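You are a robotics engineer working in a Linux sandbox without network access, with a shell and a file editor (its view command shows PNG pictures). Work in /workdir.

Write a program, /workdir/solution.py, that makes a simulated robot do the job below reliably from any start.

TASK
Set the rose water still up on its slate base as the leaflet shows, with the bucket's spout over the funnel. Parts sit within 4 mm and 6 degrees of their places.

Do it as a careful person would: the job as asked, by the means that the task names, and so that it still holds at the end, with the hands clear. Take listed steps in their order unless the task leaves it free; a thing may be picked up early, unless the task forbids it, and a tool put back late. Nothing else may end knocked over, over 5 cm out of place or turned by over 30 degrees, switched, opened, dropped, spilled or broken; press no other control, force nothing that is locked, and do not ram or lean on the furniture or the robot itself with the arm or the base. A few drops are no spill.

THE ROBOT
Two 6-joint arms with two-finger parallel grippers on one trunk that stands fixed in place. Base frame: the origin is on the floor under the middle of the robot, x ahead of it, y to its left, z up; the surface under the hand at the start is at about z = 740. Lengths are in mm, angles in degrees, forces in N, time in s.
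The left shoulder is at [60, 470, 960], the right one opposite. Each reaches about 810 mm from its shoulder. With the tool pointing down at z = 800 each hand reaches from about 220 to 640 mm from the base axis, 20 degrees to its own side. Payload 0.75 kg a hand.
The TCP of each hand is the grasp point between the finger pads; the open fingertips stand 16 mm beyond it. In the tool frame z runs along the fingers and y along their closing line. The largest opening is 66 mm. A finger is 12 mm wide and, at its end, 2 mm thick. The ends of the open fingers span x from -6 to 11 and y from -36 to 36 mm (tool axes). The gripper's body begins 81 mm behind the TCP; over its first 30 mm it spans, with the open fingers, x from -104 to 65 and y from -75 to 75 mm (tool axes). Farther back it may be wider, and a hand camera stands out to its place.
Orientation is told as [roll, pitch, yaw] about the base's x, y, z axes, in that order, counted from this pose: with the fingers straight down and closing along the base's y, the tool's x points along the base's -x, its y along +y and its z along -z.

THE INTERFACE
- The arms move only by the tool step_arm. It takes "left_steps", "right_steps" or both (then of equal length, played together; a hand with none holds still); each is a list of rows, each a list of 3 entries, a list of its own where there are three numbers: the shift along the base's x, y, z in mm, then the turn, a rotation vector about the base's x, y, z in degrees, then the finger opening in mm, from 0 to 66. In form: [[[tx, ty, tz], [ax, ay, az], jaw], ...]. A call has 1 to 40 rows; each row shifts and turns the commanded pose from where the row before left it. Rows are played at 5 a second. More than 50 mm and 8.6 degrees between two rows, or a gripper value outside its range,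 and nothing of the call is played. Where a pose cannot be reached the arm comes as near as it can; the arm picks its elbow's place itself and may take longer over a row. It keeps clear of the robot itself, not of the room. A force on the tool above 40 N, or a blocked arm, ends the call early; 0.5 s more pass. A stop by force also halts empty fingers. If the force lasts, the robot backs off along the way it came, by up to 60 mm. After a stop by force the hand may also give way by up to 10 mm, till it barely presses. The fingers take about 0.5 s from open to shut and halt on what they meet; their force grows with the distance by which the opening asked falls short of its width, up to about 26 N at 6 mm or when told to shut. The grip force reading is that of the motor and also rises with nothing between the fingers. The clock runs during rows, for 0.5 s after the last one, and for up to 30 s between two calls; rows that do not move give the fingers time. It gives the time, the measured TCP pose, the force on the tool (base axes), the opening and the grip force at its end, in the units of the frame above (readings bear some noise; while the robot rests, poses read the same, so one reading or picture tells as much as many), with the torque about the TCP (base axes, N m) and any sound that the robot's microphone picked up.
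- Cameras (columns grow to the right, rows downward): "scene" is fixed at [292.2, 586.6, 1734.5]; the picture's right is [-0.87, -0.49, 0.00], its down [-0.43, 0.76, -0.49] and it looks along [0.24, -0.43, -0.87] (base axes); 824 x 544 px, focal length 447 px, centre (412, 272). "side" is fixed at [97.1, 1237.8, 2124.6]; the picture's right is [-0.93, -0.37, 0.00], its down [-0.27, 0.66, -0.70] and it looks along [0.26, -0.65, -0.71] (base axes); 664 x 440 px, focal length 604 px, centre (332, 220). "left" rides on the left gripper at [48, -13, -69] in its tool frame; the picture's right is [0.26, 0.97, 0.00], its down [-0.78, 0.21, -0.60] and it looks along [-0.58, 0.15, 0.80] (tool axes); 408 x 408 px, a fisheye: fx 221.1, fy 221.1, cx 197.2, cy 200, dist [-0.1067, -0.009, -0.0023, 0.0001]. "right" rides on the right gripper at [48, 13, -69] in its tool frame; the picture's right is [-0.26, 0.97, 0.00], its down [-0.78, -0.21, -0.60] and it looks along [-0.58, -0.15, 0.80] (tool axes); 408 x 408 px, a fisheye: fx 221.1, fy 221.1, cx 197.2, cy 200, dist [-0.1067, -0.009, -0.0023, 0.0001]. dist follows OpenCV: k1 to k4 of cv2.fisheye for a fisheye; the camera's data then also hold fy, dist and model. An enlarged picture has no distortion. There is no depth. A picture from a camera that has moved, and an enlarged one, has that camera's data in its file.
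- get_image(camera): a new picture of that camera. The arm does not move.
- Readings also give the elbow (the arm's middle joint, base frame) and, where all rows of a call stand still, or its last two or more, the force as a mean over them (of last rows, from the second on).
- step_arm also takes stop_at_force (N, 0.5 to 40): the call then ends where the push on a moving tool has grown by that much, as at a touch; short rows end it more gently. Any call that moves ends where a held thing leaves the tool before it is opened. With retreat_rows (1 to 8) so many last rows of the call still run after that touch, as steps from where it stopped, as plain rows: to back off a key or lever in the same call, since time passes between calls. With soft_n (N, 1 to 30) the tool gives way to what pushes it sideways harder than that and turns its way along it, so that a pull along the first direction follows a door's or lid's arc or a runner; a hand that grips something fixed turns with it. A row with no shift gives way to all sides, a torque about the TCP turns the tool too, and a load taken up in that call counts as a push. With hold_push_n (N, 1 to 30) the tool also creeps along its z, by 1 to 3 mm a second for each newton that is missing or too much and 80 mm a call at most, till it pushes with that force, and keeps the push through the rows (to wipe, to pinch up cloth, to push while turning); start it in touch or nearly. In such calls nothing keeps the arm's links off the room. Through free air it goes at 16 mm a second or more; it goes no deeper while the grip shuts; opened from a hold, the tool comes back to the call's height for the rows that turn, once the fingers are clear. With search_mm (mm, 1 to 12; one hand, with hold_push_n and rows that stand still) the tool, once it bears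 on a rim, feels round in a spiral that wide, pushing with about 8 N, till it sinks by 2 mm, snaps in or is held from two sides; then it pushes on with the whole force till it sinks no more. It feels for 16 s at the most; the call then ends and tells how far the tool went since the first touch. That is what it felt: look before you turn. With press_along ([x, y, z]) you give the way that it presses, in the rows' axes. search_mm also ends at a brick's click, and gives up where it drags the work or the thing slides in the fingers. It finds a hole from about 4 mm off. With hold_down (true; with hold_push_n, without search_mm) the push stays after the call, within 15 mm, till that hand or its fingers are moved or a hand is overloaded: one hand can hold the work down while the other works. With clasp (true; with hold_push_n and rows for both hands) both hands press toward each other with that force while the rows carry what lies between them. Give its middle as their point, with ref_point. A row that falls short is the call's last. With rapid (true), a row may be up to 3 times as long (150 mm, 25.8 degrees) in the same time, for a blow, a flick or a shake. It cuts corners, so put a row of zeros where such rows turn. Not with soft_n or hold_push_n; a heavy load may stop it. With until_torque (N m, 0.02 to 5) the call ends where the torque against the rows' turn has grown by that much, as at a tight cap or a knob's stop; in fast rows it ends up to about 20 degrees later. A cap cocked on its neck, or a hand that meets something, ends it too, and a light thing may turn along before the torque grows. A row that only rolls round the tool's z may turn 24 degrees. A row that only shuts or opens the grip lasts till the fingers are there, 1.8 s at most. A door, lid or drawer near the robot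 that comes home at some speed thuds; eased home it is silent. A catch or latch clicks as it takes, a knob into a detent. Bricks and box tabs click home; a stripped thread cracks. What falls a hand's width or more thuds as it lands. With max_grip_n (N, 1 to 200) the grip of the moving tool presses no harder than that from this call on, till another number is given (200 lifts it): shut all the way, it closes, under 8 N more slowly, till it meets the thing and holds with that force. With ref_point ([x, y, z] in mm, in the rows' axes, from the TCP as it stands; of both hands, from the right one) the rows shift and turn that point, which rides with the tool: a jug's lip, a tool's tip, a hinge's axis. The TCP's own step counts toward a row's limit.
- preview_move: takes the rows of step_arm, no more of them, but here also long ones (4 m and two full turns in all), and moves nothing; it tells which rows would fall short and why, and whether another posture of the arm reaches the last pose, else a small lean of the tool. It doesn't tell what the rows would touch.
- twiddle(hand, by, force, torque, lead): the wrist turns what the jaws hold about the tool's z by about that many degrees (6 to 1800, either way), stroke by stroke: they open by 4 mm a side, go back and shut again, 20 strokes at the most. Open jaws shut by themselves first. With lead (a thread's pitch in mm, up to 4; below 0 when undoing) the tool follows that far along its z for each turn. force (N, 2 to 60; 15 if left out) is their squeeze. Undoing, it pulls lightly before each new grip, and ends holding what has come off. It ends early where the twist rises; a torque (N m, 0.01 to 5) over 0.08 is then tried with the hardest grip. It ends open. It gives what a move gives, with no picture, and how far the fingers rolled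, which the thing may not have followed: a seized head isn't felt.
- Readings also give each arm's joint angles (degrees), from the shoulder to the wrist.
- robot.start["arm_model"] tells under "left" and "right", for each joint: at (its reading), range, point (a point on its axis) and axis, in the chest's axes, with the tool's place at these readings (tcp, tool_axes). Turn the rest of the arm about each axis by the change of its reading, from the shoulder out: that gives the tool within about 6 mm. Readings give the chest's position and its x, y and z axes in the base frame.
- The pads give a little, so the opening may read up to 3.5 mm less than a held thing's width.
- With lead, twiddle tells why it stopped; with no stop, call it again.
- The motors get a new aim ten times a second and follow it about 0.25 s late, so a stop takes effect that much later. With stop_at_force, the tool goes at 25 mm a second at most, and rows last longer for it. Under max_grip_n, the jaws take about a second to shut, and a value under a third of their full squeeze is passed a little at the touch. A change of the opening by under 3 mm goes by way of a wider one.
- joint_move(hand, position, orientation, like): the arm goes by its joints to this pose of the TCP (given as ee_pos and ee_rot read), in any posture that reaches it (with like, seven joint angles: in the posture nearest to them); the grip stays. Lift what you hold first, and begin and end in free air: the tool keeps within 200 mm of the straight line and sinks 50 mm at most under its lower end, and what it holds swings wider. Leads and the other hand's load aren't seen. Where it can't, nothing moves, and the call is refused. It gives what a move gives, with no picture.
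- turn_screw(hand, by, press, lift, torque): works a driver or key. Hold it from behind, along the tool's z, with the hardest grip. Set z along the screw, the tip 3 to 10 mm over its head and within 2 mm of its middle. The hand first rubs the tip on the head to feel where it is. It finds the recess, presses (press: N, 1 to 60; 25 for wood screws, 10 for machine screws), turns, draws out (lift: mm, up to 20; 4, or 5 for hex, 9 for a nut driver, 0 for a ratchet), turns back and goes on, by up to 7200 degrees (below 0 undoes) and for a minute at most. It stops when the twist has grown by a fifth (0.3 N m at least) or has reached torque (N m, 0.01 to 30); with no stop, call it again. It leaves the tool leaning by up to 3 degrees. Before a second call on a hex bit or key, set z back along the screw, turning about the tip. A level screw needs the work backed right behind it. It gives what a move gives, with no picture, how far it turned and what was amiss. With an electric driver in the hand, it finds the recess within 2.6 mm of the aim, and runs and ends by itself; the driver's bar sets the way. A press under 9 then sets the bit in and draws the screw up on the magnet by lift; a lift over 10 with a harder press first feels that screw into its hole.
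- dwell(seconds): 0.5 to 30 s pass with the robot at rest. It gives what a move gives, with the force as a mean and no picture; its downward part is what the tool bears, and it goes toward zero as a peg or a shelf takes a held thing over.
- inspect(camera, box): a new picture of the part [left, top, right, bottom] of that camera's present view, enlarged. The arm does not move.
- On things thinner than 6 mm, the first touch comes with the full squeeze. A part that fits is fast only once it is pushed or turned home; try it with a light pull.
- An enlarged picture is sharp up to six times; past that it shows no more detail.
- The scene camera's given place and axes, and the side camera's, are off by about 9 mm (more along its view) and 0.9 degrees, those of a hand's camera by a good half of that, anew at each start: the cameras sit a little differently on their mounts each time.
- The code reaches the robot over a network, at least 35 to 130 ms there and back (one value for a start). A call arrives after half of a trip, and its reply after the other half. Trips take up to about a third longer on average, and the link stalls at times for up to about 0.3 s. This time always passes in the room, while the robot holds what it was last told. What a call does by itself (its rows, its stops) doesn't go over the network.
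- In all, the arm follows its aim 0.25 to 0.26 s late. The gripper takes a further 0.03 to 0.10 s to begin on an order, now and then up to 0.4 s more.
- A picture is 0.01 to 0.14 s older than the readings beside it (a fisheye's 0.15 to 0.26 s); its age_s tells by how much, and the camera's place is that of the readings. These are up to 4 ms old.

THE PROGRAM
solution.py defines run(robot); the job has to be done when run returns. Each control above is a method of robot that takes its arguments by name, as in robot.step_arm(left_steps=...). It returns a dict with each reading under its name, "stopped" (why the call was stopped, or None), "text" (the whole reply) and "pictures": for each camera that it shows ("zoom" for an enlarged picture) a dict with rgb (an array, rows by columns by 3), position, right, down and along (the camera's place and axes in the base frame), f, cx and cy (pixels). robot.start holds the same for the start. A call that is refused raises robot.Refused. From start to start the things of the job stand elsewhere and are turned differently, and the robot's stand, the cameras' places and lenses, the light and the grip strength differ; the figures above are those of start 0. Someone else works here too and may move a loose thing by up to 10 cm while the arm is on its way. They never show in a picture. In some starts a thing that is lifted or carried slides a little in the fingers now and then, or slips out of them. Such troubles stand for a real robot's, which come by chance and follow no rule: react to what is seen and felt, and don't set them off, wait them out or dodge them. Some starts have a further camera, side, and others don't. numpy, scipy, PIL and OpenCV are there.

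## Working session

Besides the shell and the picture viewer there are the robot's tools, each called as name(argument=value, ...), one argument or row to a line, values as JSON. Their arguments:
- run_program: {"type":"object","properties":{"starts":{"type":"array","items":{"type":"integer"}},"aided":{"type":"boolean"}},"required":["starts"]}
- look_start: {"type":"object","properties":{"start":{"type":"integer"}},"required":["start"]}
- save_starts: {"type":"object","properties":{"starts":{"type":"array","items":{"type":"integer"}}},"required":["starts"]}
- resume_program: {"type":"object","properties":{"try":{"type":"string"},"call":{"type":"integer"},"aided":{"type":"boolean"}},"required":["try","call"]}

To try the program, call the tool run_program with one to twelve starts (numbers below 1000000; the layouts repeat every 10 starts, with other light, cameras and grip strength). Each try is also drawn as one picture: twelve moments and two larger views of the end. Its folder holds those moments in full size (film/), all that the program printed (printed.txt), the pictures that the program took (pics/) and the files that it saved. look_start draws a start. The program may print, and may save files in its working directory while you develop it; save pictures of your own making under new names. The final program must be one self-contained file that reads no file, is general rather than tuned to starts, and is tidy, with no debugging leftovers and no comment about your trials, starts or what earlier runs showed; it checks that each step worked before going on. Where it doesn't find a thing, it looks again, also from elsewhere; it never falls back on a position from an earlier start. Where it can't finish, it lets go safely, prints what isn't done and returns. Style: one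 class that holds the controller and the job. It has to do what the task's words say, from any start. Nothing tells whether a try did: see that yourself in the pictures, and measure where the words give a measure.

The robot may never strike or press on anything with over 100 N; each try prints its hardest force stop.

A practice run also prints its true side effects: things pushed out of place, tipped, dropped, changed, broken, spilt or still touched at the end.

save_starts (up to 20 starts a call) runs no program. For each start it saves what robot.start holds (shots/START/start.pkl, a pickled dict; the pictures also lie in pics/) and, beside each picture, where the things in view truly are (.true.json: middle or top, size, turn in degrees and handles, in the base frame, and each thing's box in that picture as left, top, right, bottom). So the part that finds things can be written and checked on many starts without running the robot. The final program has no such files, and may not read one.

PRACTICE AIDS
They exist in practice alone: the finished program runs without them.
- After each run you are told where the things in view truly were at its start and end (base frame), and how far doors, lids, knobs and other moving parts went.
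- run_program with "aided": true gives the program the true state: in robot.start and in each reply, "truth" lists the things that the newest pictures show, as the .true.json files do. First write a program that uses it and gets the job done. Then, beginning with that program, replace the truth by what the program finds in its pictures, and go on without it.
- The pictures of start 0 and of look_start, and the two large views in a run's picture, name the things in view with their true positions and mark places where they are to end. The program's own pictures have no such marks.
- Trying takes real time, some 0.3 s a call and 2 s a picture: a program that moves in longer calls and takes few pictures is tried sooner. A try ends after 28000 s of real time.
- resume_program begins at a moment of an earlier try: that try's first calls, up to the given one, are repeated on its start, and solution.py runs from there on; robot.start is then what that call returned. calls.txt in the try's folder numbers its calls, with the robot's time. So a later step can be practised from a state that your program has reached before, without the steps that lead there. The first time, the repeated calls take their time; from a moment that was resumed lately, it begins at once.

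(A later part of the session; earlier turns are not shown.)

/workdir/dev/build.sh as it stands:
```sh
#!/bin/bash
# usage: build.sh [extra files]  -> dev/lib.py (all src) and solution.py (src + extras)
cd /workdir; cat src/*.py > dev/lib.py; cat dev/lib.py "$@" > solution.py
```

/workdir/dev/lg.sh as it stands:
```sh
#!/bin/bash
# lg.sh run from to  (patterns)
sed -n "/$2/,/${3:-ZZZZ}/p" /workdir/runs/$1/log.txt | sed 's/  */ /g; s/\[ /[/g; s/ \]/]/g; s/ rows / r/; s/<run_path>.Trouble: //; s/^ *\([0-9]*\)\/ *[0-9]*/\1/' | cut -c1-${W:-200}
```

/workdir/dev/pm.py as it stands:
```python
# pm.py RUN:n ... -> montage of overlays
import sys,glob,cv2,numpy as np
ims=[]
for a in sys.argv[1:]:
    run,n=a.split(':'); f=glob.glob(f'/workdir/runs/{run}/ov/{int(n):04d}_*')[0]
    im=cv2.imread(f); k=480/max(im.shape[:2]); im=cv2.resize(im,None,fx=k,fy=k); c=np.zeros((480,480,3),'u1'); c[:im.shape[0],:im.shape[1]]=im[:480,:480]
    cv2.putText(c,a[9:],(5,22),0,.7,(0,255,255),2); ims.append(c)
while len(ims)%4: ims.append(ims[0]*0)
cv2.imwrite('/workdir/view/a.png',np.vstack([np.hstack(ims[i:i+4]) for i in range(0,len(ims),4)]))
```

View /workdir/view/a.png

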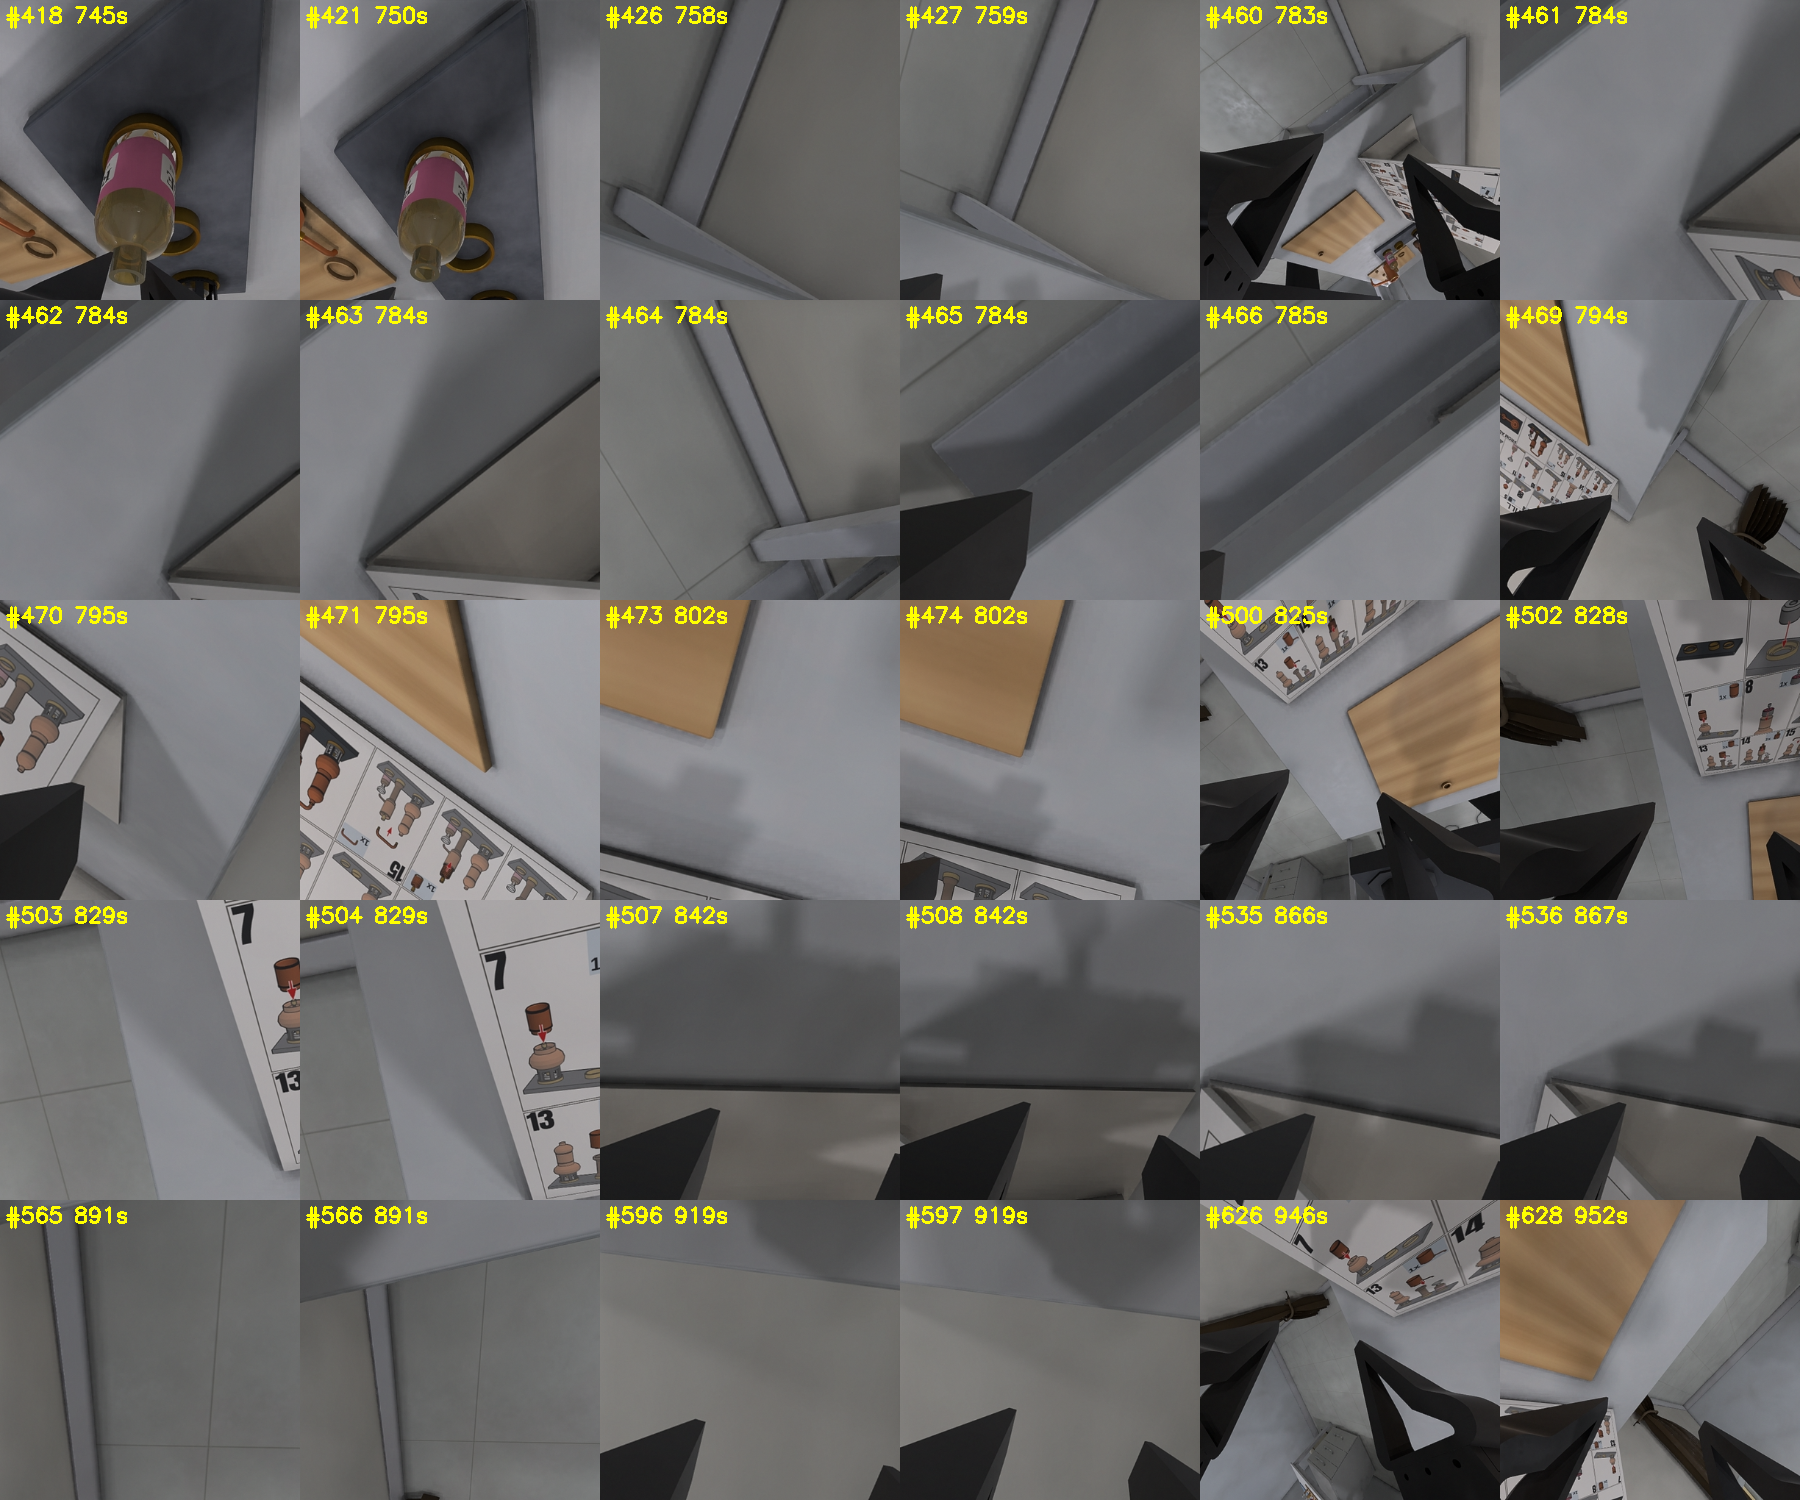

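```bash
cd /workdir; cp solution.py bak/final_036_run.py; echo '{"limit":3600}' > dev/conf.json; dev/build.sh dev/wrap.py; sed -n '/    def explain/,$p' src/e_scene.py
```

```text
    def explain(self, picture):
        """Takes the edges of all that is known out of the picture, so that searches see only the rest."""
        mask = np.zeros(picture.rgb.shape[:2], "u1")
        for thing in [thing for thing in self.known() if thing not in picture.explained]:
            pose = inverse(picture.camera.pose) @ thing.pose
            picture.explained.add(thing)
            if picture.shows(apply(pose, thing.kind.skin)).any():
                fit = Fit(picture, thing.shape, pose, spread(3, 1), lambda points: points[:, 2] < 0, pose)
                pose = fit.pose if fit.quality > GOOD_FIT else pose
                for pixel in np.clip(Outline(picture, thing.shape, pose, None, 900).pixels, -99, 9999).astype(int):
                    cv2.circle(mask, pixel.tolist(), 2, 1, -1)
                for solid in thing.shape.solids:
                    if solid.grid[..., 2].max() > (0 if thing.kind.on else 50) and not isinstance(solid, Tube):
                        corners = np.clip(picture.pixels(apply(pose, solid.grid)), -9999, 9999)
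                        cv2.fillConvexPoly(mask, cv2.convexHull(corners.reshape(-1, 2).astype("i4")), 1)
        if mask.any():
            picture.erase(mask > 0)

    def peaks(self, picture, thing, level):
        """The poses in a picture's patch of table that best meet a thing's edges, in sight and of about its hue."""
        kind, view, hidden = thing.kind, inverse(picture.camera.pose), self.screen_of(picture, thing)
        (x, y), (deep, wide) = picture.patch
        step = 3 if kind.on else 9
        places = grid_of(np.arange(x - deep, x + deep, step), np.arange(y - wide, y + wide, step), TABLE)
        places, rests = places[on_table(places, 0 if kind.on else 60)], kind.rests(level)
        places[:, 2] = self.ground(places) if kind.on else TABLE
        middles = apply(view, places + EZ * apply(rests[0], kind.core.centre)[2])
        keep = picture.shows(middles) & ~(self.out_of_the_way(places) & bool(kind.on))
        keep &= sum(norm((places - denied)[:, :2]) < 70 for denied in thing.denials) < 2 + bool(picture.camera.parent)
        if kind.on and keep.any():
            keep[keep] = picture.busy(middles[keep], kind.core.radius)
        if not keep.any():
            return
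        places = places[keep]
        scores, best = scan(picture, kind.core, rests, places)
        for _ in range(10):
            peak = np.argmax(scores)
            rest = shift(places[peak]) @ rests[best[peak]]
            if scores[peak] < .14:
                return
            if hidden(apply(view @ rest, kind.skin[::1 + len(kind.skin) // 100])).mean() < .65:
                if picture.colour_miss(kind.core, view @ rest, hidden) < 2 * GOOD_HUE:
                    yield scores[peak], rest, picture
            scores[norm(places - places[peak]) < .4 * kind.core.radius] = -1

    def candidates(self, pictures, thing, level):
        """Fits of a thing at rest anywhere in the pictures, with what each is worth."""
        kind = thing.kind
        peaks = [peak for picture in pictures for peak in islice(self.peaks(picture, thing, level), 4)]
        peaks.sort(key=lambda peak: -peak[0])
        thing.hints += [rest[:3, 3] for score, rest, _ in peaks[:1] if score > .3]
        for score, rest, picture in peaks[:4]:
            view, hidden, detail = inverse(picture.camera.pose), self.screen_of(picture, thing), 0
            if score < .65 * peaks[0][0]:
                return
            leeway = spread((3, 3, 5), 8) if kind.on else spread((8, 8, .2), (.05, .05, 3))
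            doubt = picture.camera.jacobian(rest[:3, 3])[2:5]
            leeway[2:5, 2:5] += doubt @ self.belief.covariance @ doubt.T
            axes = both(view[:3, :3])
            fit = fit_near(picture, kind.core, view @ rest, axes @ leeway @ axes.T, hidden, 1)
            if fit.quality > GOOD_FIT and fit.share > .45 and fit.pose[:3, 2] @ (view @ rest)[:3, 2] > np.cos(32 * DEG):
                if kind.core is not kind.shape:
                    detail, spin = best_spin(picture, kind, fit.pose)
                    rest, fit.pose = rest @ spin, fit.pose @ spin
                miss = picture.colour_miss(kind.shape, fit.pose, hidden)
                if miss < GOOD_HUE + .3 * max(0, fit.quality - .55):
                    worth = (fit.quality - .2 - miss + 2 * detail) * np.sqrt(fit.share * min(kind.shape.radius, 50))
                    yield worth, thing, picture, rest, fit

    def discover(self, pictures, things, level, bar):
        """Finds things in the pictures and gives each in turn; the clearest come first and keep others off.

        A thing that covers few pixels cannot fit sharply, so less is asked of it.
        """
        things = [thing for thing in things if not thing.known and thing.kind.rests(level)]
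        for picture in pictures if things else ():
            self.explain(picture)
        found = [one for thing in things for one in self.candidates(pictures, thing, level)]
        for _, thing, picture, rest, fit in sorted(found, key=lambda one: -one[0]):
            pose = picture.camera.pose @ fit.pose
            least = bar - .01 * max(0, 26 - thing.shape.radius * picture.f / fit.pose[2, 3])
            if thing.known or fit.quality < least or self.clashes(thing, pose):
                continue
            fit = Fit(picture, thing.shape, fit.pose, spread(2, 2), self.screen_of(picture, thing), fit.pose)
            if fit.quality < .8 * least or fit.share < .4:
                continue
            if thing.kind.on:
                points = apply(pose, thing.kind.skin)
                thing.put(shift(EZ * np.max(self.ground(points) - points[:, 2])) @ pose, spread((40, 40, 5), 15))
            else:
                thing.put(rest, spread((60, 60, .2), (.04, .04, 20)))
            thing.known = self.take_in(thing, picture, fit)
            if thing.known:
                yield thing

    def clashes(self, thing, pose):
        """Whether the thing at this pose would stand in another one."""
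        points = apply(pose, thing.kind.skin)
        for other in self.known([thing]):
            if thing.kind.on and other.kind.on:
                mine = np.mean(other.shape.distance(apply(inverse(other.pose), points)) < 3)
                theirs = np.mean(thing.shape.distance(apply(inverse(pose) @ other.pose, other.kind.skin)) < 3)
                if max(mine, theirs) > .3:
                    return True
            elif not thing.kind.on and not other.kind.on:
                if other.covers(.6 * points + .4 * apply(pose, thing.shape.centre)).any():
                    return True
        return False
```

run_program(
  starts=[1666,47327],
)

```text
start 1666: the program ran to its end; ended at 1055 s after 644 calls; force stops 0; side effects: none; picture: runs/037_start1666/film.png
truly, at the start (base frame, mm): slate still base middle [583.0, -78.0, 757.0], turned 173.0 degrees; spirit burner middle [555.0, 208.0, 761.0], turned 158.0 degrees; brass wick holder middle [310.0, 66.0, 753.0], turned 124.0 degrees; black pot stand middle [479.0, 487.0, 768.0], turned 60.0 degrees; copper pot middle [524.0, 353.0, 788.0], turned -73.0 degrees; sieve plate middle [307.0, 482.0, 753.0], turned 29.0 degrees; copper column middle [503.0, 52.0, 776.0], turned -11.0 degrees; rose petal basket middle [329.0, 335.0, 778.0], turned 13.0 degrees; onion dome middle [580.0, 62.0, 771.0], turned -3.0 degrees; rose water bottle middle [333.0, -113.0, 786.0], turned -47.0 degrees; drip funnel middle [306.0, -458.0, 753.0], turned 108.0 degrees; wooden pillar middle [637.0, -265.0, 808.0], turned -57.0 degrees; cooling bucket middle [443.0, -217.0, 790.0], turned -2.0 degrees; cooling coil middle [665.0, -374.0, 786.0], turned 80.0 degrees; arched steam pipe middle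 [318.0, -317.0, 768.0], turned -37.0 degrees; boiler parts board middle [440.0, 295.0, 748.0], turned -90.0 degrees
truly, at the end (base frame, mm): slate still base middle [583.0, -78.0, 757.0], turned 173.0 degrees; spirit burner middle [675.0, -89.0, 770.0], turned 154.0 degrees; brass wick holder middle [675.0, -89.0, 784.0], turned 46.0 degrees; black pot stand middle [675.0, -88.0, 786.0], turned -6.0 degrees; copper pot middle [676.0, -88.0, 841.0], turned -145.0 degrees; sieve plate middle [676.0, -87.0, 877.0], turned -22.0 degrees; copper column middle [676.0, -88.0, 904.0], turned -23.0 degrees; rose petal basket middle [676.0, -86.0, 923.0], turned -21.0 degrees; onion dome middle [676.0, -87.0, 959.0], turned -19.0 degrees; rose water bottle middle [484.0, -66.0, 804.0], turned -35.0 degrees; drip funnel middle [484.0, -67.0, 851.0], turned -10.0 degrees; wooden pillar middle [555.0, -74.0, 826.0], turned -37.0 degrees; cooling bucket middle [533.0, -71.0, 924.0], turned 173.0 degrees; cooling coil middle [556.0, -73.0, 943.0], turned 161.0 degrees; arched steam pipe middle [616.0, -80.0, 1002.0], turned 173.0 degrees; boiler parts board middle [440.0, 295.0, 748.0], turned -90.0 degrees
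survey 83s cpu 17 ['funnel [272.1 623.   20.6] t25/63']
The still is set up.
end 720s cpu 85 calls 644 seated 14

start 47327: the program ran to its end; ended at 1970 s after 928 calls; force stops 0; side effects: still bottle broken; picture: runs/037_start47327/film.png
truly, at the start (base frame, mm): slate still base middle [488.0, -5.0, 757.0], turned -13.0 degrees; spirit burner middle [467.0, 375.0, 761.0], turned -5.0 degrees; brass wick holder middle [495.0, 448.0, 753.0], turned -69.0 degrees; black pot stand middle [594.0, 282.0, 777.0], turned 71.0 degrees; copper pot middle [443.0, 167.0, 788.0], turned -177.0 degrees; sieve plate middle [536.0, 151.0, 762.0], turned -137.0 degrees; copper column middle [615.0, 170.0, 785.0], turned 100.0 degrees; rose petal basket middle [518.0, 300.0, 778.0], turned -87.0 degrees; onion dome middle [621.0, 479.0, 771.0], turned -113.0 degrees; rose water bottle middle [316.0, -286.0, 786.0], turned -86.0 degrees; drip funnel middle [368.0, -160.0, 761.0], turned -83.0 degrees; wooden pillar middle [692.0, -175.0, 808.0], turned -167.0 degrees; cooling bucket middle [605.0, -435.0, 790.0], turned -169.0 degrees; cooling coil middle [490.0, -165.0, 786.0], turned 118.0 degrees; arched steam pipe middle [420.0, -275.0, 768.0], turned 98.0 degrees; cooler parts board middle [494.0, -352.0, 752.0], turned -91.0 degrees
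truly, at the end (base frame, mm): slate still base middle [488.0, -5.0, 757.0], turned -13.0 degrees; spirit burner middle [399.0, 15.0, 770.0], turned -48.0 degrees; brass wick holder middle [399.0, 15.0, 784.0], turned -121.0 degrees; black pot stand middle [399.0, 15.0, 786.0], turned 39.0 degrees; copper pot middle [399.0, 15.0, 841.0], turned 165.0 degrees; sieve plate middle [399.0, 15.0, 877.0], turned -152.0 degrees; copper column middle [399.0, 15.0, 904.0], turned 68.0 degrees; rose petal basket middle [399.0, 14.0, 923.0], turned -128.0 degrees; onion dome middle [399.0, 14.0, 959.0], turned 180.0 degrees; rose water bottle middle [-8225.0, 5123.0, -59969.0], turned 1.0 degrees; drip funnel middle [368.0, -160.0, 761.0], turned -83.0 degrees; wooden pillar middle [692.0, -175.0, 808.0], turned -167.0 degrees; cooling bucket middle [605.0, -435.0, 790.0], turned -169.0 degrees; cooling coil middle [490.0, -165.0, 786.0], turned 118.0 degrees; arched steam pipe middle [420.0, -275.0, 768.0], turned 98.0 degrees
survey 55s cpu 11 []
the fingers did not close squarely on the bottle
the bottle is not where it was
the bottle was not found
the bottle is not where it was
the bottle is not where it was
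the bottle was not found
the bottle was not found
the bottle was not found
the bottle is not where it was
Not in place: bottle, funnel, pillar, bucket, coil, pipe
end 1263s cpu 311 calls 928 seated 8
```

```bash
cd /workdir; W=230 dev/lg.sh 037_start47327 'CHECKPOINT bottle call' 'CHECKPOINT bottle3' | head -70
```

```text
283 >> CHECKPOINT bottle call 260
284 planned bottle ('bottle', None)
284 0261_scene | slate + q0.66 s0.77 x3 d0.0 | bottle + q0.64 s0.46 x13 d0.1 | funnel + q0.81 s1.00 x0 d0.0 | pillar + q0.81 s1.00 x0 d0.1 | bucket + q0.70 s0.97 x0 d0.0 | coil + q0.80 s0.39 x1 d0.1 | pipe + q0.81 s1.00 x0 d0.0
284 >> PICK bottle right width 17.6 tilt -45 cost 0.0 at [320.1 -291.2 786.2] q [34.6 40.3 90.1 0.4 94.8 2.3]
286 #262 l r22 pos [114.2 214.4 1038.9] F [1.5 -3.4 2.] w 35.1 
288 #263 r r24 pos [383.4 -247.6 883.] F [-6.2 -3.8 1.1] w 34.0 
290 #265 r r12 pos [337.9 -270.4 839.5] F [3.9 3.2 -3.4] w 34.0 
290 0264_right | bottle + q0.68 s0.94 x36 d9.4
291 #267 r r7 pos [324.6 -279.5 825.] F [4.6 2.9 -2.9] w 34.0 
292 #268 r r7 pos [318.4 -283.2 823.1] F [4.6 1.7 6.8] w 34.5 
293 #269 r r6 pos [317.7 -283.9 822.5] F [1.6 0.5 11.8] w 34.5 
294 #270 r r6 pos [317.6 -284.1 822.4] F [0.2 -0.2 11.2] w 34.5 
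295 #271 r r6 pos [317.5 -284. 821.3] F [-0.3 -1.6 9.2] w 35.4 
297 #272 r r8 pos [317.4 -284.1 821.1] F [-1. -0.9 10.1] w 34.9 
297 0266_right | bottle + q0.65 s0.82 x2 d0.7
297 >> TROUBLE the fingers did not close squarely on the bottle
298 #273 r r25 pos [309.4 -278.3 836.9] F [-3.8 -4.1 1.2] w 0.0 stopped in row 4 (right hand): the held thing left the tool; the commanded pose is now the measured one 
298 >> TROUBLE the right arm stopped in row 4 (right hand): the held thing left the tool; the commanded pose is now the measured one
298 >> CHECKPOINT bottle2 call 273
299 0274_scene | slate + q0.68 s0.78 x1 d0.0 | bottle - q0.07 s0.98 | funnel + q0.81 s1.00 x0 d0.0 | pillar + q0.84 s1.00 x0 d0.0 | bucket + q0.70 s0.97 x0 d0.0 | coil + q0.79 s0.38 x1 d0.0 | pipe + q0.80 s1.00 x0 d0.0
300 0275_scene | bottle - q0.10 s0.98
300 #277 r r0 pos [310.4 -278.2 836.4] F [0.7 1.2 0.2] w 0.0 
302 #278 r r19 pos [114.2 -215.6 1037.5] F [1.8 3.2 2.1] w 0.0 
302 0276_side | bottle - q0.21 s0.82
303 0279_scene | bottle - q0.10 s0.95
303 0280_side | bottle - q0.08 s0.94
304 0281_scene | bottle - q0.06 s0.98
304 0282_side | bottle - q0.06 s1.00
306 0283_scene | slate + q0.62 s0.36 x1 d0.0 | cooler + q0.61 s0.73 x0 d0.1 | funnel + q0.82 s1.00 x0 d0.0 | coil + q0.80 s0.39 x0 d0.0 | pipe + q0.80 s1.00 x0 d0.0
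309 #285 r r25 pos [361.9 -388.3 935.4] F [-0.5 1. 1.3] w 66.1 
309 0284_side | slate + q0.76 s0.29 x2 d0.0 | cooler + q0.64 s0.71 x0 d0.1 | funnel + q0.81 s1.00 x0 d0.0 | coil + q0.76 s0.43 x0 d0.0 | pipe + q0.80 s1.00 x0 d0.0
309 ends coil q0.72 other 0.72 
313 #287 r r23 pos [450.3 -543.5 964.7] F [-4.3 1.1 -1.3] w 66.1 
313 0286_right | slate + q0.69 s0.59 x6 d0.2 | cooler + q0.56 s0.76 x8 d1.1 | funnel + q0.56 s1.00 x3 d0.1 | bucket + q0.60 s0.51 x3 d0.4 | coil + q0.72 s1.00 x1 d0.0 | pipe + q0.80 s0.98 x5 d0.6
318 #289 r r39 pos [113.4 -217.8 1038.6] F [1.7 2.7 1.8] w 66.1 
321 0288_right | cooler + q0.54 s0.93 x8 d1.2 | bucket + q0.74 s0.92 x13 d1.0 | pipe + q0.73 s0.98 x3 d0.2
321 0290_scene | cooler + q0.60 s0.76 x0 d0.1 | pipe + q0.82 s1.00 x0 d0.0
321 0291_scene | slate + q0.73 s0.77 x2 d0.0 | boiler + q0.79 s0.65 x0 d0.0 | cooler + q0.64 s0.78 x0 d0.0 | leaflet + q0.93 s0.21 x1 d0.0 | burner + q0.67 s0.22 x0 d0.0 | stand + q0.40 s0.45 x3 d0.0 | pot + q0.75 s0.51 x0 d0.0 | 
321 0292_scene | boiler + q0.82 s1.00 x0 d0.0 | leaflet + q0.85 s0.50 x1 d0.1
322 0293_scene | cooler + q0.56 s0.67 x0 d0.0 | pillar + q0.83 s1.00 x0 d0.1 | bucket + q0.70 s0.97 x0 d0.0
322 0294_scene | slate + q0.70 s0.76 x1 d0.0 | boiler + q0.95 s0.37 x0 d0.0 | cooler + q0.70 s0.35 x5 d0.1 | leaflet + q0.96 s0.57 x1 d0.1 | pillar + q0.82 s1.00 x0 d0.1 | coil + q0.85 s0.38 x0 d0.0
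328 0295_scene | boiler + q0.83 s0.96 x0 d0.0 | leaflet + q0.79 s0.76 x1 d0.1
328 0296_side | cooler + q0.65 s0.80 x0 d0.0 | pipe + q0.79 s1.00 x0 d0.0
329 0297_side | slate + q0.75 s0.80 x2 d0.0 | boiler + q0.78 s0.55 x0 d0.0 | cooler + q0.64 s0.78 x0 d0.0 | leaflet + q0.93 s0.11 x1 d0.1 | burner + q0.67 s0.24 x0 d0.0 | stand + q0.48 s0.46 x0 d0.0 | pot + q0.73 s0.52 x0 d0.0 | s
329 0298_side | boiler + q0.84 s1.00 x0 d0.0 | leaflet + q0.73 s0.51 x1 d0.1
329 0299_side | cooler + q0.57 s0.72 x0 d0.0 | pillar + q0.84 s1.00 x0 d0.1 | bucket + q0.70 s1.00 x0 d0.0
329 0300_side | slate + q0.76 s0.75 x1 d0.0 | boiler + q0.89 s0.41 x2 d0.1 | cooler + q0.73 s0.38 x5 d0.1 | leaflet + q0.91 s0.62 x0 d0.1 | pillar + q0.83 s1.00 x0 d0.0 | coil + q0.80 s0.42 x0 d0.0
335 #302 r r21 pos [231.8 -192.2 917.9] F [0.2 0.2 2.3] w 66.1 
335 0301_side | boiler + q0.84 s0.78 x0 d0.0 | leaflet + q0.66 s0.69 x0 d0.0
335 ends coil q0.82 other 0.82 
339 #304 r r31 pos [394.6 -138.2 983.3] F [-2.9 -3.5 -0.6] w 66.1 
340 0303_right | slate + q0.70 s0.56 x7 d0.3 | cooler + q0.69 s0.73 x1 d0.1 | stand ? q0.74 s0.12 | pot + q0.68 s0.38 x0 d0.0 | column + q0.84 s0.30 x2 d0.1 | funnel + q0.68 s1.00 x1 d0.1 | coil + q0.82 s1.00 x1 d0.0 | pipe + q0.8
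340 ends coil q0.76 other 0.76 
342 0305_right | slate + q0.80 s0.71 x4 d0.0 | cooler + q0.69 s0.37 x19 d0.1 | leaflet + q0.79 s0.25 x1 d0.1 | stand + q0.51 s0.40 x8 d0.0 | pot + q0.76 s0.47 x4 d0.0 | column + q0.65 s0.43 x8 d0.0 | basket ? q0.00 s0.00 | dome + 
342 0306_right | bottle - q0.24 s1.00
342 >> found bottle L2 [501.5 -37.5 804.9] tilt 41 q0.56 -> False 0.56
346 #307 r r40 pos [570.5 -353.9 987.8] F [-5. -1.6 -1.3] w 66.1 
348 #308 r r20 pos [604.5 -479.6 992.] F [-0.9 -0.4 0.4] w 66.1 
353 #310 r r40 pos [190.2 -187.8 1053.9] F [1.8 3.7 1.9] w 66.1 
354 #311 r r12 pos [115.2 -217.3 1038.4] F [0.9 2.7 2.2] w 66.1 
356 #312 l r18 pos [215.8 440. 903.9] F [0.5 -0.6 1.5] w 66.1 
357 0309_right | cooler + q0.69 s0.82 x6 d0.2 | bucket + q0.78 s1.00 x5 d0.3 | pipe + q0.60 s0.36 x1 d0.0
361 #314 l r40 pos [404.3 150.8 947.8] F [-1.6 0.8 -0.7] w 66.1 
362 #315 l r7 pos [471.6 160.3 954.] F [-5. 1. 0.] w 66.1 
362 0313_left | boiler + q0.89 s0.31 x1 d0.0 | leaflet + q0.58 s0.30 x1 d0.4
364 0316_left | slate + q0.83 s0.71 x1 d0.0 | boiler + q0.92 s0.18 x1 d0.0 | stand + q0.43 s0.46 x10 d0.0 | pot + q0.80 s0.48 x0 d0.0 | sieve ? q0.00 s0.00 | column + q0.75 s0.23 x7 d0.0 | basket ? q0.00 s0.00 | dome + q0.49 s0.58
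364 0317_left | bottle - q0.18 s1.00
364 >> found bottle L2 [517.2 19.8 803.9] tilt 45 q0.48 -> False 0.48
367 #318 l r40 pos [154. 172.1 1029.] F [1.3 -3. 1.] w 66.1 
368 #319 l r13 pos [114.5 216.3 1037.8] F [0.1 -2.8 1.1] w 66.1 
```

View /workdir/runs/037_start47327/film.png

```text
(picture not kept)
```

```bash
cd /workdir; r=037_start47327; python dev/pm.py $r:261 $r:264 $r:266 $r:274; grep -n "bottle" runs/$r/log.txt | head -40 | sed 's/|[^|]*\(slate\|boiler\|cooler\|leaflet\|burner\|wick\|stand\|pot\|sieve\|column\|basket\|dome\|funnel\|pillar\|bucket\|coil\|pipe\)[^|]*//g' | cut -c1-150; grep -n "fingers" runs/$r/log.txt | cut -c1-120 | head; grep -h -A9 "PICK bottle" runs/035_start217/log.txt | cut -c1-150 | head -12
```

```text
33:  22/  7   0021_scene  | bottle + q0.67 s1.00 x2 d0.6
34:  22/  7 >> found bottle L0 [ 309.3 -289.3  786.1] tilt 0 q0.64 -> True 0.67
44:  27/  8   0026_side  | bottle + q0.65 s1.00 x0 d0.1 
52:  34/  9   0031_right  | bottle + q0.64 s1.00 x3 d2.0 
72:  51/ 11   0047_left  | bottle + q0.74 s0.19 x2 d0.1 
77:  55/ 11   0050_left  | bottle ? q0.00 s0.00 
90:  55/ 11 bottle [ 3.8 -3.9  0. ] tilt 0/0
100:  60/ 15   0054_scene  | bottle ? q0.70 s0.36 x27 d0.0 
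136:  85/ 17   0078_scene  | bottle ? q0.00 s0.00 
173: 110/ 19   0102_scene  | bottle ? q0.00 s0.00 
215: 137/ 23   0128_scene  | bottle + q0.66 s0.31 x19 d0.2 
258: 166/ 26   0156_scene  | bottle + q0.63 s0.49 x12 d0.2 
297: 193/ 29   0182_scene  | bottle + q0.61 s0.59 x7 d0.1 
342: 224/ 32   0210_scene  | bottle + q0.67 s1.00 x4 d0.1 
384: 256/ 34   0236_scene  | bottle + q0.60 s0.69 x5 d0.1 
420: 283/ 36 >> CHECKPOINT bottle call 260
421: 284/ 37 planned bottle ('bottle', None)
422: 284/ 37   0261_scene  | bottle + q0.64 s0.46 x13 d0.1 
423: 284/ 37 >> PICK bottle right width 17.6 tilt -45 cost 0.0 at [ 320.1 -291.2  786.2] q [34.6 40.3 90.1  0.4 94.8  2.3]
427: 290/ 37   0264_right  | bottle + q0.68 s0.94 x36 d9.4
434: 297/ 37   0266_right  | bottle + q0.65 s0.82 x2 d0.7
435: 297/ 37 >> TROUBLE the fingers did not close squarely on the bottle
438: 298/ 37 >> CHECKPOINT bottle2 call 273
439: 299/ 37   0274_scene  | bottle - q0.07 s0.98 
440: 300/ 37   0275_scene  | bottle - q0.10 s0.98
443: 302/ 37   0276_side  | bottle - q0.21 s0.82
444: 303/ 37   0279_scene  | bottle - q0.10 s0.95
445: 303/ 37   0280_side  | bottle - q0.08 s0.94
446: 304/ 38   0281_scene  | bottle - q0.06 s0.98
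447: 304/ 38   0282_side  | bottle - q0.06 s1.00
474: 342/ 53   0306_right  | bottle - q0.24 s1.00
475: 342/ 53 >> found bottle L2 [501.5 -37.5 804.9] tilt 41 q0.56 -> False 0.56
486: 364/ 57   0317_left  | bottle - q0.18 s1.00
487: 364/ 57 >> found bottle L2 [517.2  19.8 803.9] tilt 45 q0.48 -> False 0.48
512: 412/ 68   0340_scene  | bottle - q0.09 s0.95
513: 412/ 68   0341_side  | bottle - q0.08 s0.96
514: 413/ 68   0342_scene  | bottle - q0.10 s1.00
515: 413/ 68   0343_side  | bottle - q0.08 s1.00
540: 448/ 84   0366_right  | bottle - q0.23 s0.83
541: 448/ 84 >> found bottle L2 [512.7 -43.8 797.4] tilt 47 q0.52 -> False 0.52
48:  31/  8   0030_right  fingers q0.72 cam [ 45.3  15.2 -65.9]
53:  34/  9   0034_right  fingers q0.58 cam [ 45.7  12.8 -67.2]
58:  39/  9   0038_right  fingers q0.72 cam [ 45.5  13.9 -66.8]
64:  45/ 10   0042_left  fingers q0.85 cam [ 47.6  -5.4 -71.4]
70:  48/ 10   0046_left  fingers q0.76 cam [ 47.9  -5.3 -72.7]
73:  52/ 11   0049_left  fingers q0.86 cam [ 47.7  -5.4 -72.2]
435: 297/ 37 >> TROUBLE the fingers did not close squarely on the bottle
 126/ 25 >> PICK bottle right width 44 tilt -45 cost 2.4 at [ 316.6 -285.9  786.1] q [35.5 42.  91.8  0.2 90.8 -0.7]
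 129/ 25 #82 r rows 20 pos [ 376.8 -244.9  859.9] F [-5.4 -4.2  0. ] w 60.0  
 131/ 25 #84 r rows 11 pos [ 341.4 -268.4  815.4] F [ 4.5  3.9 -2.1] w 60.0  
 132/ 25   0083_right  | bottle + q0.77 s1.00 x1 d0.4 | cooler  ? q0.95 s0.05
 132/ 25 #86 r rows 7 pos [ 330.3 -275.5  802.4] F [ 3.8  2.7 -2.4] w 60.0  
 133/ 25 #87 r rows 7 pos [ 323.2 -281.6  793.6] F [ 1.2 -0.3  1.4] w 60.0  
 134/ 25 #88 r rows 8 pos [ 322.1 -282.2  792.2] F [1.6 2.2 2.9] w 43.2  
 137/ 25 #89 r rows 10 pos [ 322.6 -282.   822.6] F [ 2.3  1.4 -2.6] w 43.2  
 137/ 25   0085_right  | bottle + q0.71 s1.00 x1 d0.2 | cooler  + q0.73 s0.06 x2 d0.0
 137/ 25   0090_right  | bottle + q0.69 s0.99 x0 d0.2
--
 374/ 46 >> PICK bottle right width 44 tilt 60 cost 2.4 at [ 568.8 -159.2  762.3] q [21.6 55.7 62.  33.7 55.9 90.8]
```

View /workdir/view/a.png

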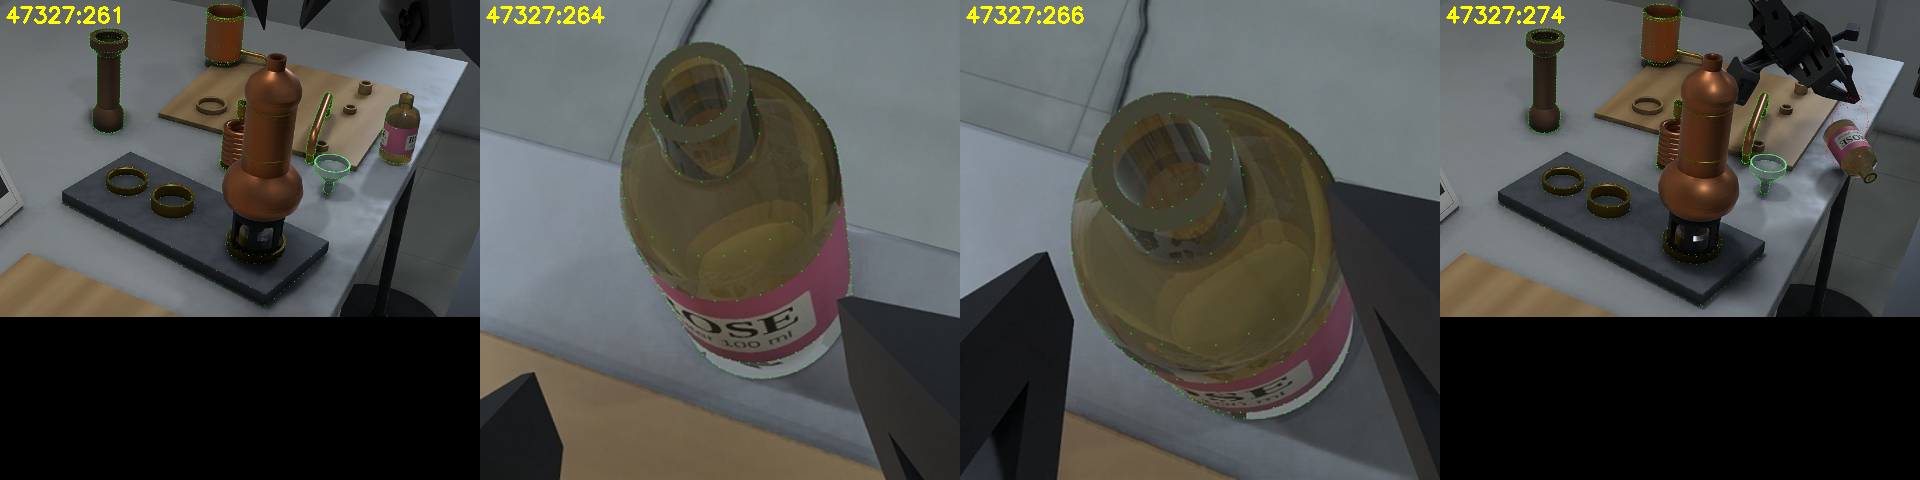

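```bash
cd /workdir; r=037_start47327; python dev/pm.py $r:30 $r:34 $r:38 $r:42 $r:31 $r:35 $r:39 $r:43; sed -n 44,75p runs/$r/log.txt | cut -c1-420; sed -n '/^class Arm/,/def solve/p' src/c_estimate.py; sed -n '/def find_fingers/,/def explain/p' src/e_scene.py; sed -n '/^def finger_shape/,/^@lru/p' src/c_estimate.py
```

```text
  27/  8   0026_side  | slate + q0.73 s0.94 x3 d2.3 | boiler  + q0.75 s0.86 x1 d1.0 | cooler  + q0.64 s0.77 x0 d0.7 | leaflet + q0.72 s0.99 x1 d0.3 | stand + q0.70 s1.00 x0 d0.1 | pot + q0.72 s1.00 x0 d0.1 | column + q0.75 s0.93 x0 d0.0 | basket + q0.70 s1.00 x1 d0.2 | dome + q0.74 s1.00 x1 d0.0 | bottle + q0.65 s1.00 x0 d0.1 | pillar + q0.78 s1.00 x0 d0.2 | bucket + q0.67 s1.00 x1 d0.1 | coil + q0.84 s1.00 x0 d0.1 |
  27/  8   0027_side  | slate + q0.75 s0.96 x0 d0.1 | boiler  + q0.69 s0.36 x7 d0.6 | cooler  + q0.65 s0.77 x1 d0.3 | leaflet + q0.92 s0.10 x1 d0.1 | pot + q0.73 s1.00 x0 d0.0 | sieve + q0.71 s1.00 x0 d0.0 | funnel + q0.80 s1.00 x0 d0.1 | coil + q0.78 s1.00 x0 d0.1 | pipe + q0.75 s1.00 x0 d0.0
  30/  8 #29 r rows 25 pos [ 357.  -275.6  967.3] F [-1.7 -2.2 -0.3] w 65.8  
  30/  8   0028_side  | slate + q0.76 s0.91 x1 d0.0 | boiler  + q0.82 s0.20 x0 d0.1 | cooler  + q0.74 s0.41 x4 d0.4 | leaflet + q0.94 s0.60 x0 d0.2 | sieve + q0.71 s1.00 x0 d0.0 | column + q0.69 s0.94 x0 d0.1 | pillar + q0.83 s1.00 x0 d0.2 | coil + q0.76 s1.00 x1 d0.1
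  31/  8   0030_right  fingers q0.72 cam [ 45.3  15.2 -65.9]
  31/  9 ends coil q0.82 other 0.82 
  33/  9 #32 r rows 18 pos [450.  -62.8 967.5] F [-5.  -5.8 -1.6] w 65.8  
  33/  9 #33 r rows 4 pos [450.  -61.7 967.5] F [-5.4 -5.1 -1.6] w 24.3  
  34/  9   0031_right  | slate + q0.88 s0.25 x3 d8.1 | cooler  + q0.65 s0.90 x4 d2.4 | bottle + q0.64 s1.00 x3 d2.0 | funnel + q0.79 s0.91 x1 d0.5 | pillar + q0.94 s0.24 x1 d0.1 | bucket + q0.69 s1.00 x2 d0.3 | coil + q0.82 s1.00 x0 d0.1 | pipe + q0.78 s1.00 x2 d0.7
  34/  9   0034_right  fingers q0.58 cam [ 45.7  12.8 -67.2]
  34/  9 ends column q0.69 other 0.35 
  37/  9 #36 r rows 40 pos [ 543.8 -103.3  965.2] F [1.6 0.7 2.1] w 65.8  
  38/  9 #37 r rows 3 pos [ 543.6 -103.5  965. ] F [1.6 0.5 0.8] w 65.8  
  39/  9   0035_right  | slate + q0.72 s0.83 x5 d3.4 | boiler  + q0.67 s0.28 x14 d0.3 | cooler  + q0.57 s0.14 x4 d0.6 | leaflet + q0.79 s0.10 x2 d1.6 | stand + q0.69 s0.59 x0 d0.1 | pot + q0.75 s1.00 x0 d0.1 | column + q0.69 s1.00 x0 d0.1 | basket + q0.81 s0.64 x4 d0.6 | funnel + q0.69 s1.00 x1 d0.1 | pillar + q0.89 s0.33 x1 d0.2 | coil ? q0.00 s0.00 | pipe + q0.53 s0.46 x3 d0.3
  39/  9   0038_right  fingers q0.72 cam [ 45.5  13.9 -66.8]
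  39/ 10 ends column q0.72 other 0.39 
  39/ 10 ends basket q0.77 other 0.77 
  42/ 10 #40 r rows 39 pos [ 114.  -216.5 1038.1] F [0.3 2.9 1.8] w 65.8  
  44/ 10 #41 l rows 24 pos [458.2 347.5 973. ] F [-4.4  1.1 -0.2] w 66.1  
  45/ 10   0039_right  | slate + q0.76 s1.00 x26 d9.6 | boiler  + q0.69 s0.42 x5 d0.4 | cooler  ? q0.00 s0.00 | leaflet + q0.90 s0.15 x1 d0.3 | stand + q0.63 s0.25 x2 d0.2 | pot + q0.73 s0.64 x5 d0.5 | sieve + q0.58 s1.00 x6 d0.6 | column + q0.72 s0.84 x4 d0.3 | basket + q0.77 s0.96 x2 d0.2 | funnel ? q0.00 s0.00 | coil + q0.86 s0.62 x18 d1.1 | pipe ? q0.00 s0.00
  45/ 10   0042_left  fingers q0.85 cam [ 47.6  -5.4 -71.4]
  45/ 10 ends stand q0.63 other 0.51 
  45/ 10 ends basket q0.62 other 0.62 
  47/ 10 #44 l rows 12 pos [473.7 155.  972.2] F [-4.3  2.6 -0.9] w 66.1  
  47/ 10 #45 l rows 4 pos [474.2 153.1 973.1] F [-1.9  1.2  0.9] w 24.7  
  48/ 10   0043_left  | slate + q0.62 s0.88 x6 d0.9 | boiler  + q0.74 s0.70 x3 d1.2 | leaflet + q0.89 s0.29 x2 d0.4 | stand + q0.63 s1.00 x0 d0.1 | pot + q0.71 s1.00 x1 d0.1 | column ? q0.00 s0.00 | basket + q0.62 s1.00 x18 d0.2 | dome + q0.69 s1.00 x1 d0.1
  48/ 10   0046_left  fingers q0.76 cam [ 47.9  -5.3 -72.7]
  51/ 11 #48 l rows 33 pos [294.7  70.  965.5] F [0.1 0.1 1.1] w 65.8  
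  51/ 11   0047_left  | slate + q0.84 s0.78 x0 d0.4 | boiler  + q0.87 s0.12 x0 d0.1 | cooler  + q0.63 s0.35 x1 d0.2 | pot + q0.74 s1.00 x1 d0.4 | sieve + q0.76 s1.00 x1 d0.3 | column + q0.53 s0.43 x0 d0.0 | bottle + q0.74 s0.19 x2 d0.1 | pillar + q0.91 s0.28 x2 d0.1 | bucket ? q0.79 s0.06 | coil ? q0.00 s0.00 | pipe + q0.58 s0.46 x5 d0.1
  52/ 11   0049_left  fingers q0.86 cam [ 47.7  -5.4 -72.2]
  52/ 11 ends column q0.57 other 0.38 
  52/ 11 ends coil q0.81 other 0.81 
class Arm(Node):
    """One arm: what its motors read and were told, and where that truly puts its hand.

    It is `adrift` while the aim that its motors hold is not known.
    """

    wander = spread(.6, .13)

    def __init__(self, belief, name, reply):
        self.name, self.side = name, 1 if name == "left" else -1
        self.shoulder = shift((60, 470 * self.side, 960))
        self.faults = np.zeros((3, 6))
        sizes = np.r_[1.2, 1.2, 1.2, 2.2, 2.2, 2.2, np.full(6, .4), 0, .7, .7, 0, .7, 0] * DEG
        super().__init__(belief, Node(belief, None, self.shoulder, spread(6, .5)), np.eye(4), np.diag(sizes ** 2))
        self.tool = Node(belief, self, np.eye(4), self.wander)
        picture = reply["pictures"][name]
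        self.camera = Node(belief, self.tool, inverse(self.read_pose(reply)) @ camera_pose(picture), spread(4.5, .4))
        self.joints = self.aim = joints_for((inverse(self.shoulder) @ self.read_pose(reply))[None])[0]
        self.bias, self.adrift = np.zeros(6), True
        self.jaw = self.opening = OPEN
        self.held = self.grip = self.origin = None
        self.read(reply)

    def read_pose(self, reply):
        rotation = Rotation.from_euler("xyz", reply[self.name + "_ee_rot"], degrees=True).as_matrix()
        return frame(rotation @ DOWN, reply[self.name + "_ee_pos"])

    def read(self, reply):
        """Takes new readings. The small errors that no term explains change as the hand moves."""
        before, now = links(self.joints[None])[2][0], inverse(self.shoulder) @ self.read_pose(reply)
        self.joints, self.opening = joints_for(now[None])[0], reply[self.name + "_grip_width"]
        if reply[self.name + "_joint angles"][5] < 0:
            self.joints[3:] = self.joints[3:] * [1, -1, 1] - np.pi * np.sign(self.joints[3:]) * [1, 0, 1]
        gone = twist_between(before, now, before[:3, 3])
        kept = np.exp(-norm(gone[:3]) / 300 - norm(gone[3:]) / (40 * DEG) - .015)
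        self.absorb(np.zeros(18))
        slot, local = self.tool.slot, self.tool.local
        self.tool.local = frame(turn(kept * turn_vector(local[:3, :3])), kept * local[:3, 3])
        self.belief.redefine(slot, kept * np.eye(len(self.belief.covariance))[slot], (1 - kept ** 2) * self.wander)

    @staticmethod
    def terms(joints):
        """What each joint's error is made of: a constant, its angle, and the lever of the load on it."""
        elbow, wrist, tools = links(joints)
        out = np.c_[np.cos(joints[:, 0]), np.sin(joints[:, 0]), np.zeros(len(joints))]
        levers = np.zeros_like(joints)
        for joint, point in ((1, 0), (2, elbow), (4, wrist)):
            levers[:, joint] = np.sum((tools[:, :3, 3] - point) * out, 1) / 600
        return np.stack([np.ones_like(joints), joints - MIDDLE, levers], 1)

    def true_joints(self, joints):
        return joints + np.sum(self.terms(joints) * self.faults, 1)

    def true_links(self, joints):
        base, (elbow, wrist, tools) = self.parent.pose, links(self.true_joints(joints))
        return apply(base, elbow), apply(base, wrist), base @ tools @ self.tool.local

    def solve(self, tools):
    def find_fingers(self, picture, arm):
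        """Learns from the edges of its own fingers where a hand's camera sits."""
        shape = finger_shape(round(arm.opening))
        guess, jacobian = self.relative(arm.tool, shape, arm.camera)
        back = inverse(guess)
        fit = fit_near(picture, shape, guess, jacobian @ self.belief.covariance @ jacobian.T + spread(.3, .1),
                       lambda points: apply(back, points)[:, 2] < -22, 4)
        if fit.quality > GOOD_FIT:
            self.belief.update(self.measurement(arm.tool, shape, arm.camera, fit, spread(.5, .5)))
        return fit.quality > GOOD_FIT

    def explain(self, picture):
def finger_shape(opening):
    """The two fingers in the tool's frame."""
    gap = opening / 2 - .17
    cuts = ((16, -1.54, 8.3, 0, 1.5), (-30, -18.96, 17.29, 4.82, 22.05), (-62, -32, 30, 6, 24))
    loops = np.array([[(a, gap + c, z), (b, gap + c, z), (b, gap + d, z), (a, gap + d, z)] for z, a, b, c, d in cuts])
    return Shape([Block(loops[k:k + 2] * [1, side, 1]) for k in (0, 1) for side in (1, -1)])


@lru_cache(16)
```

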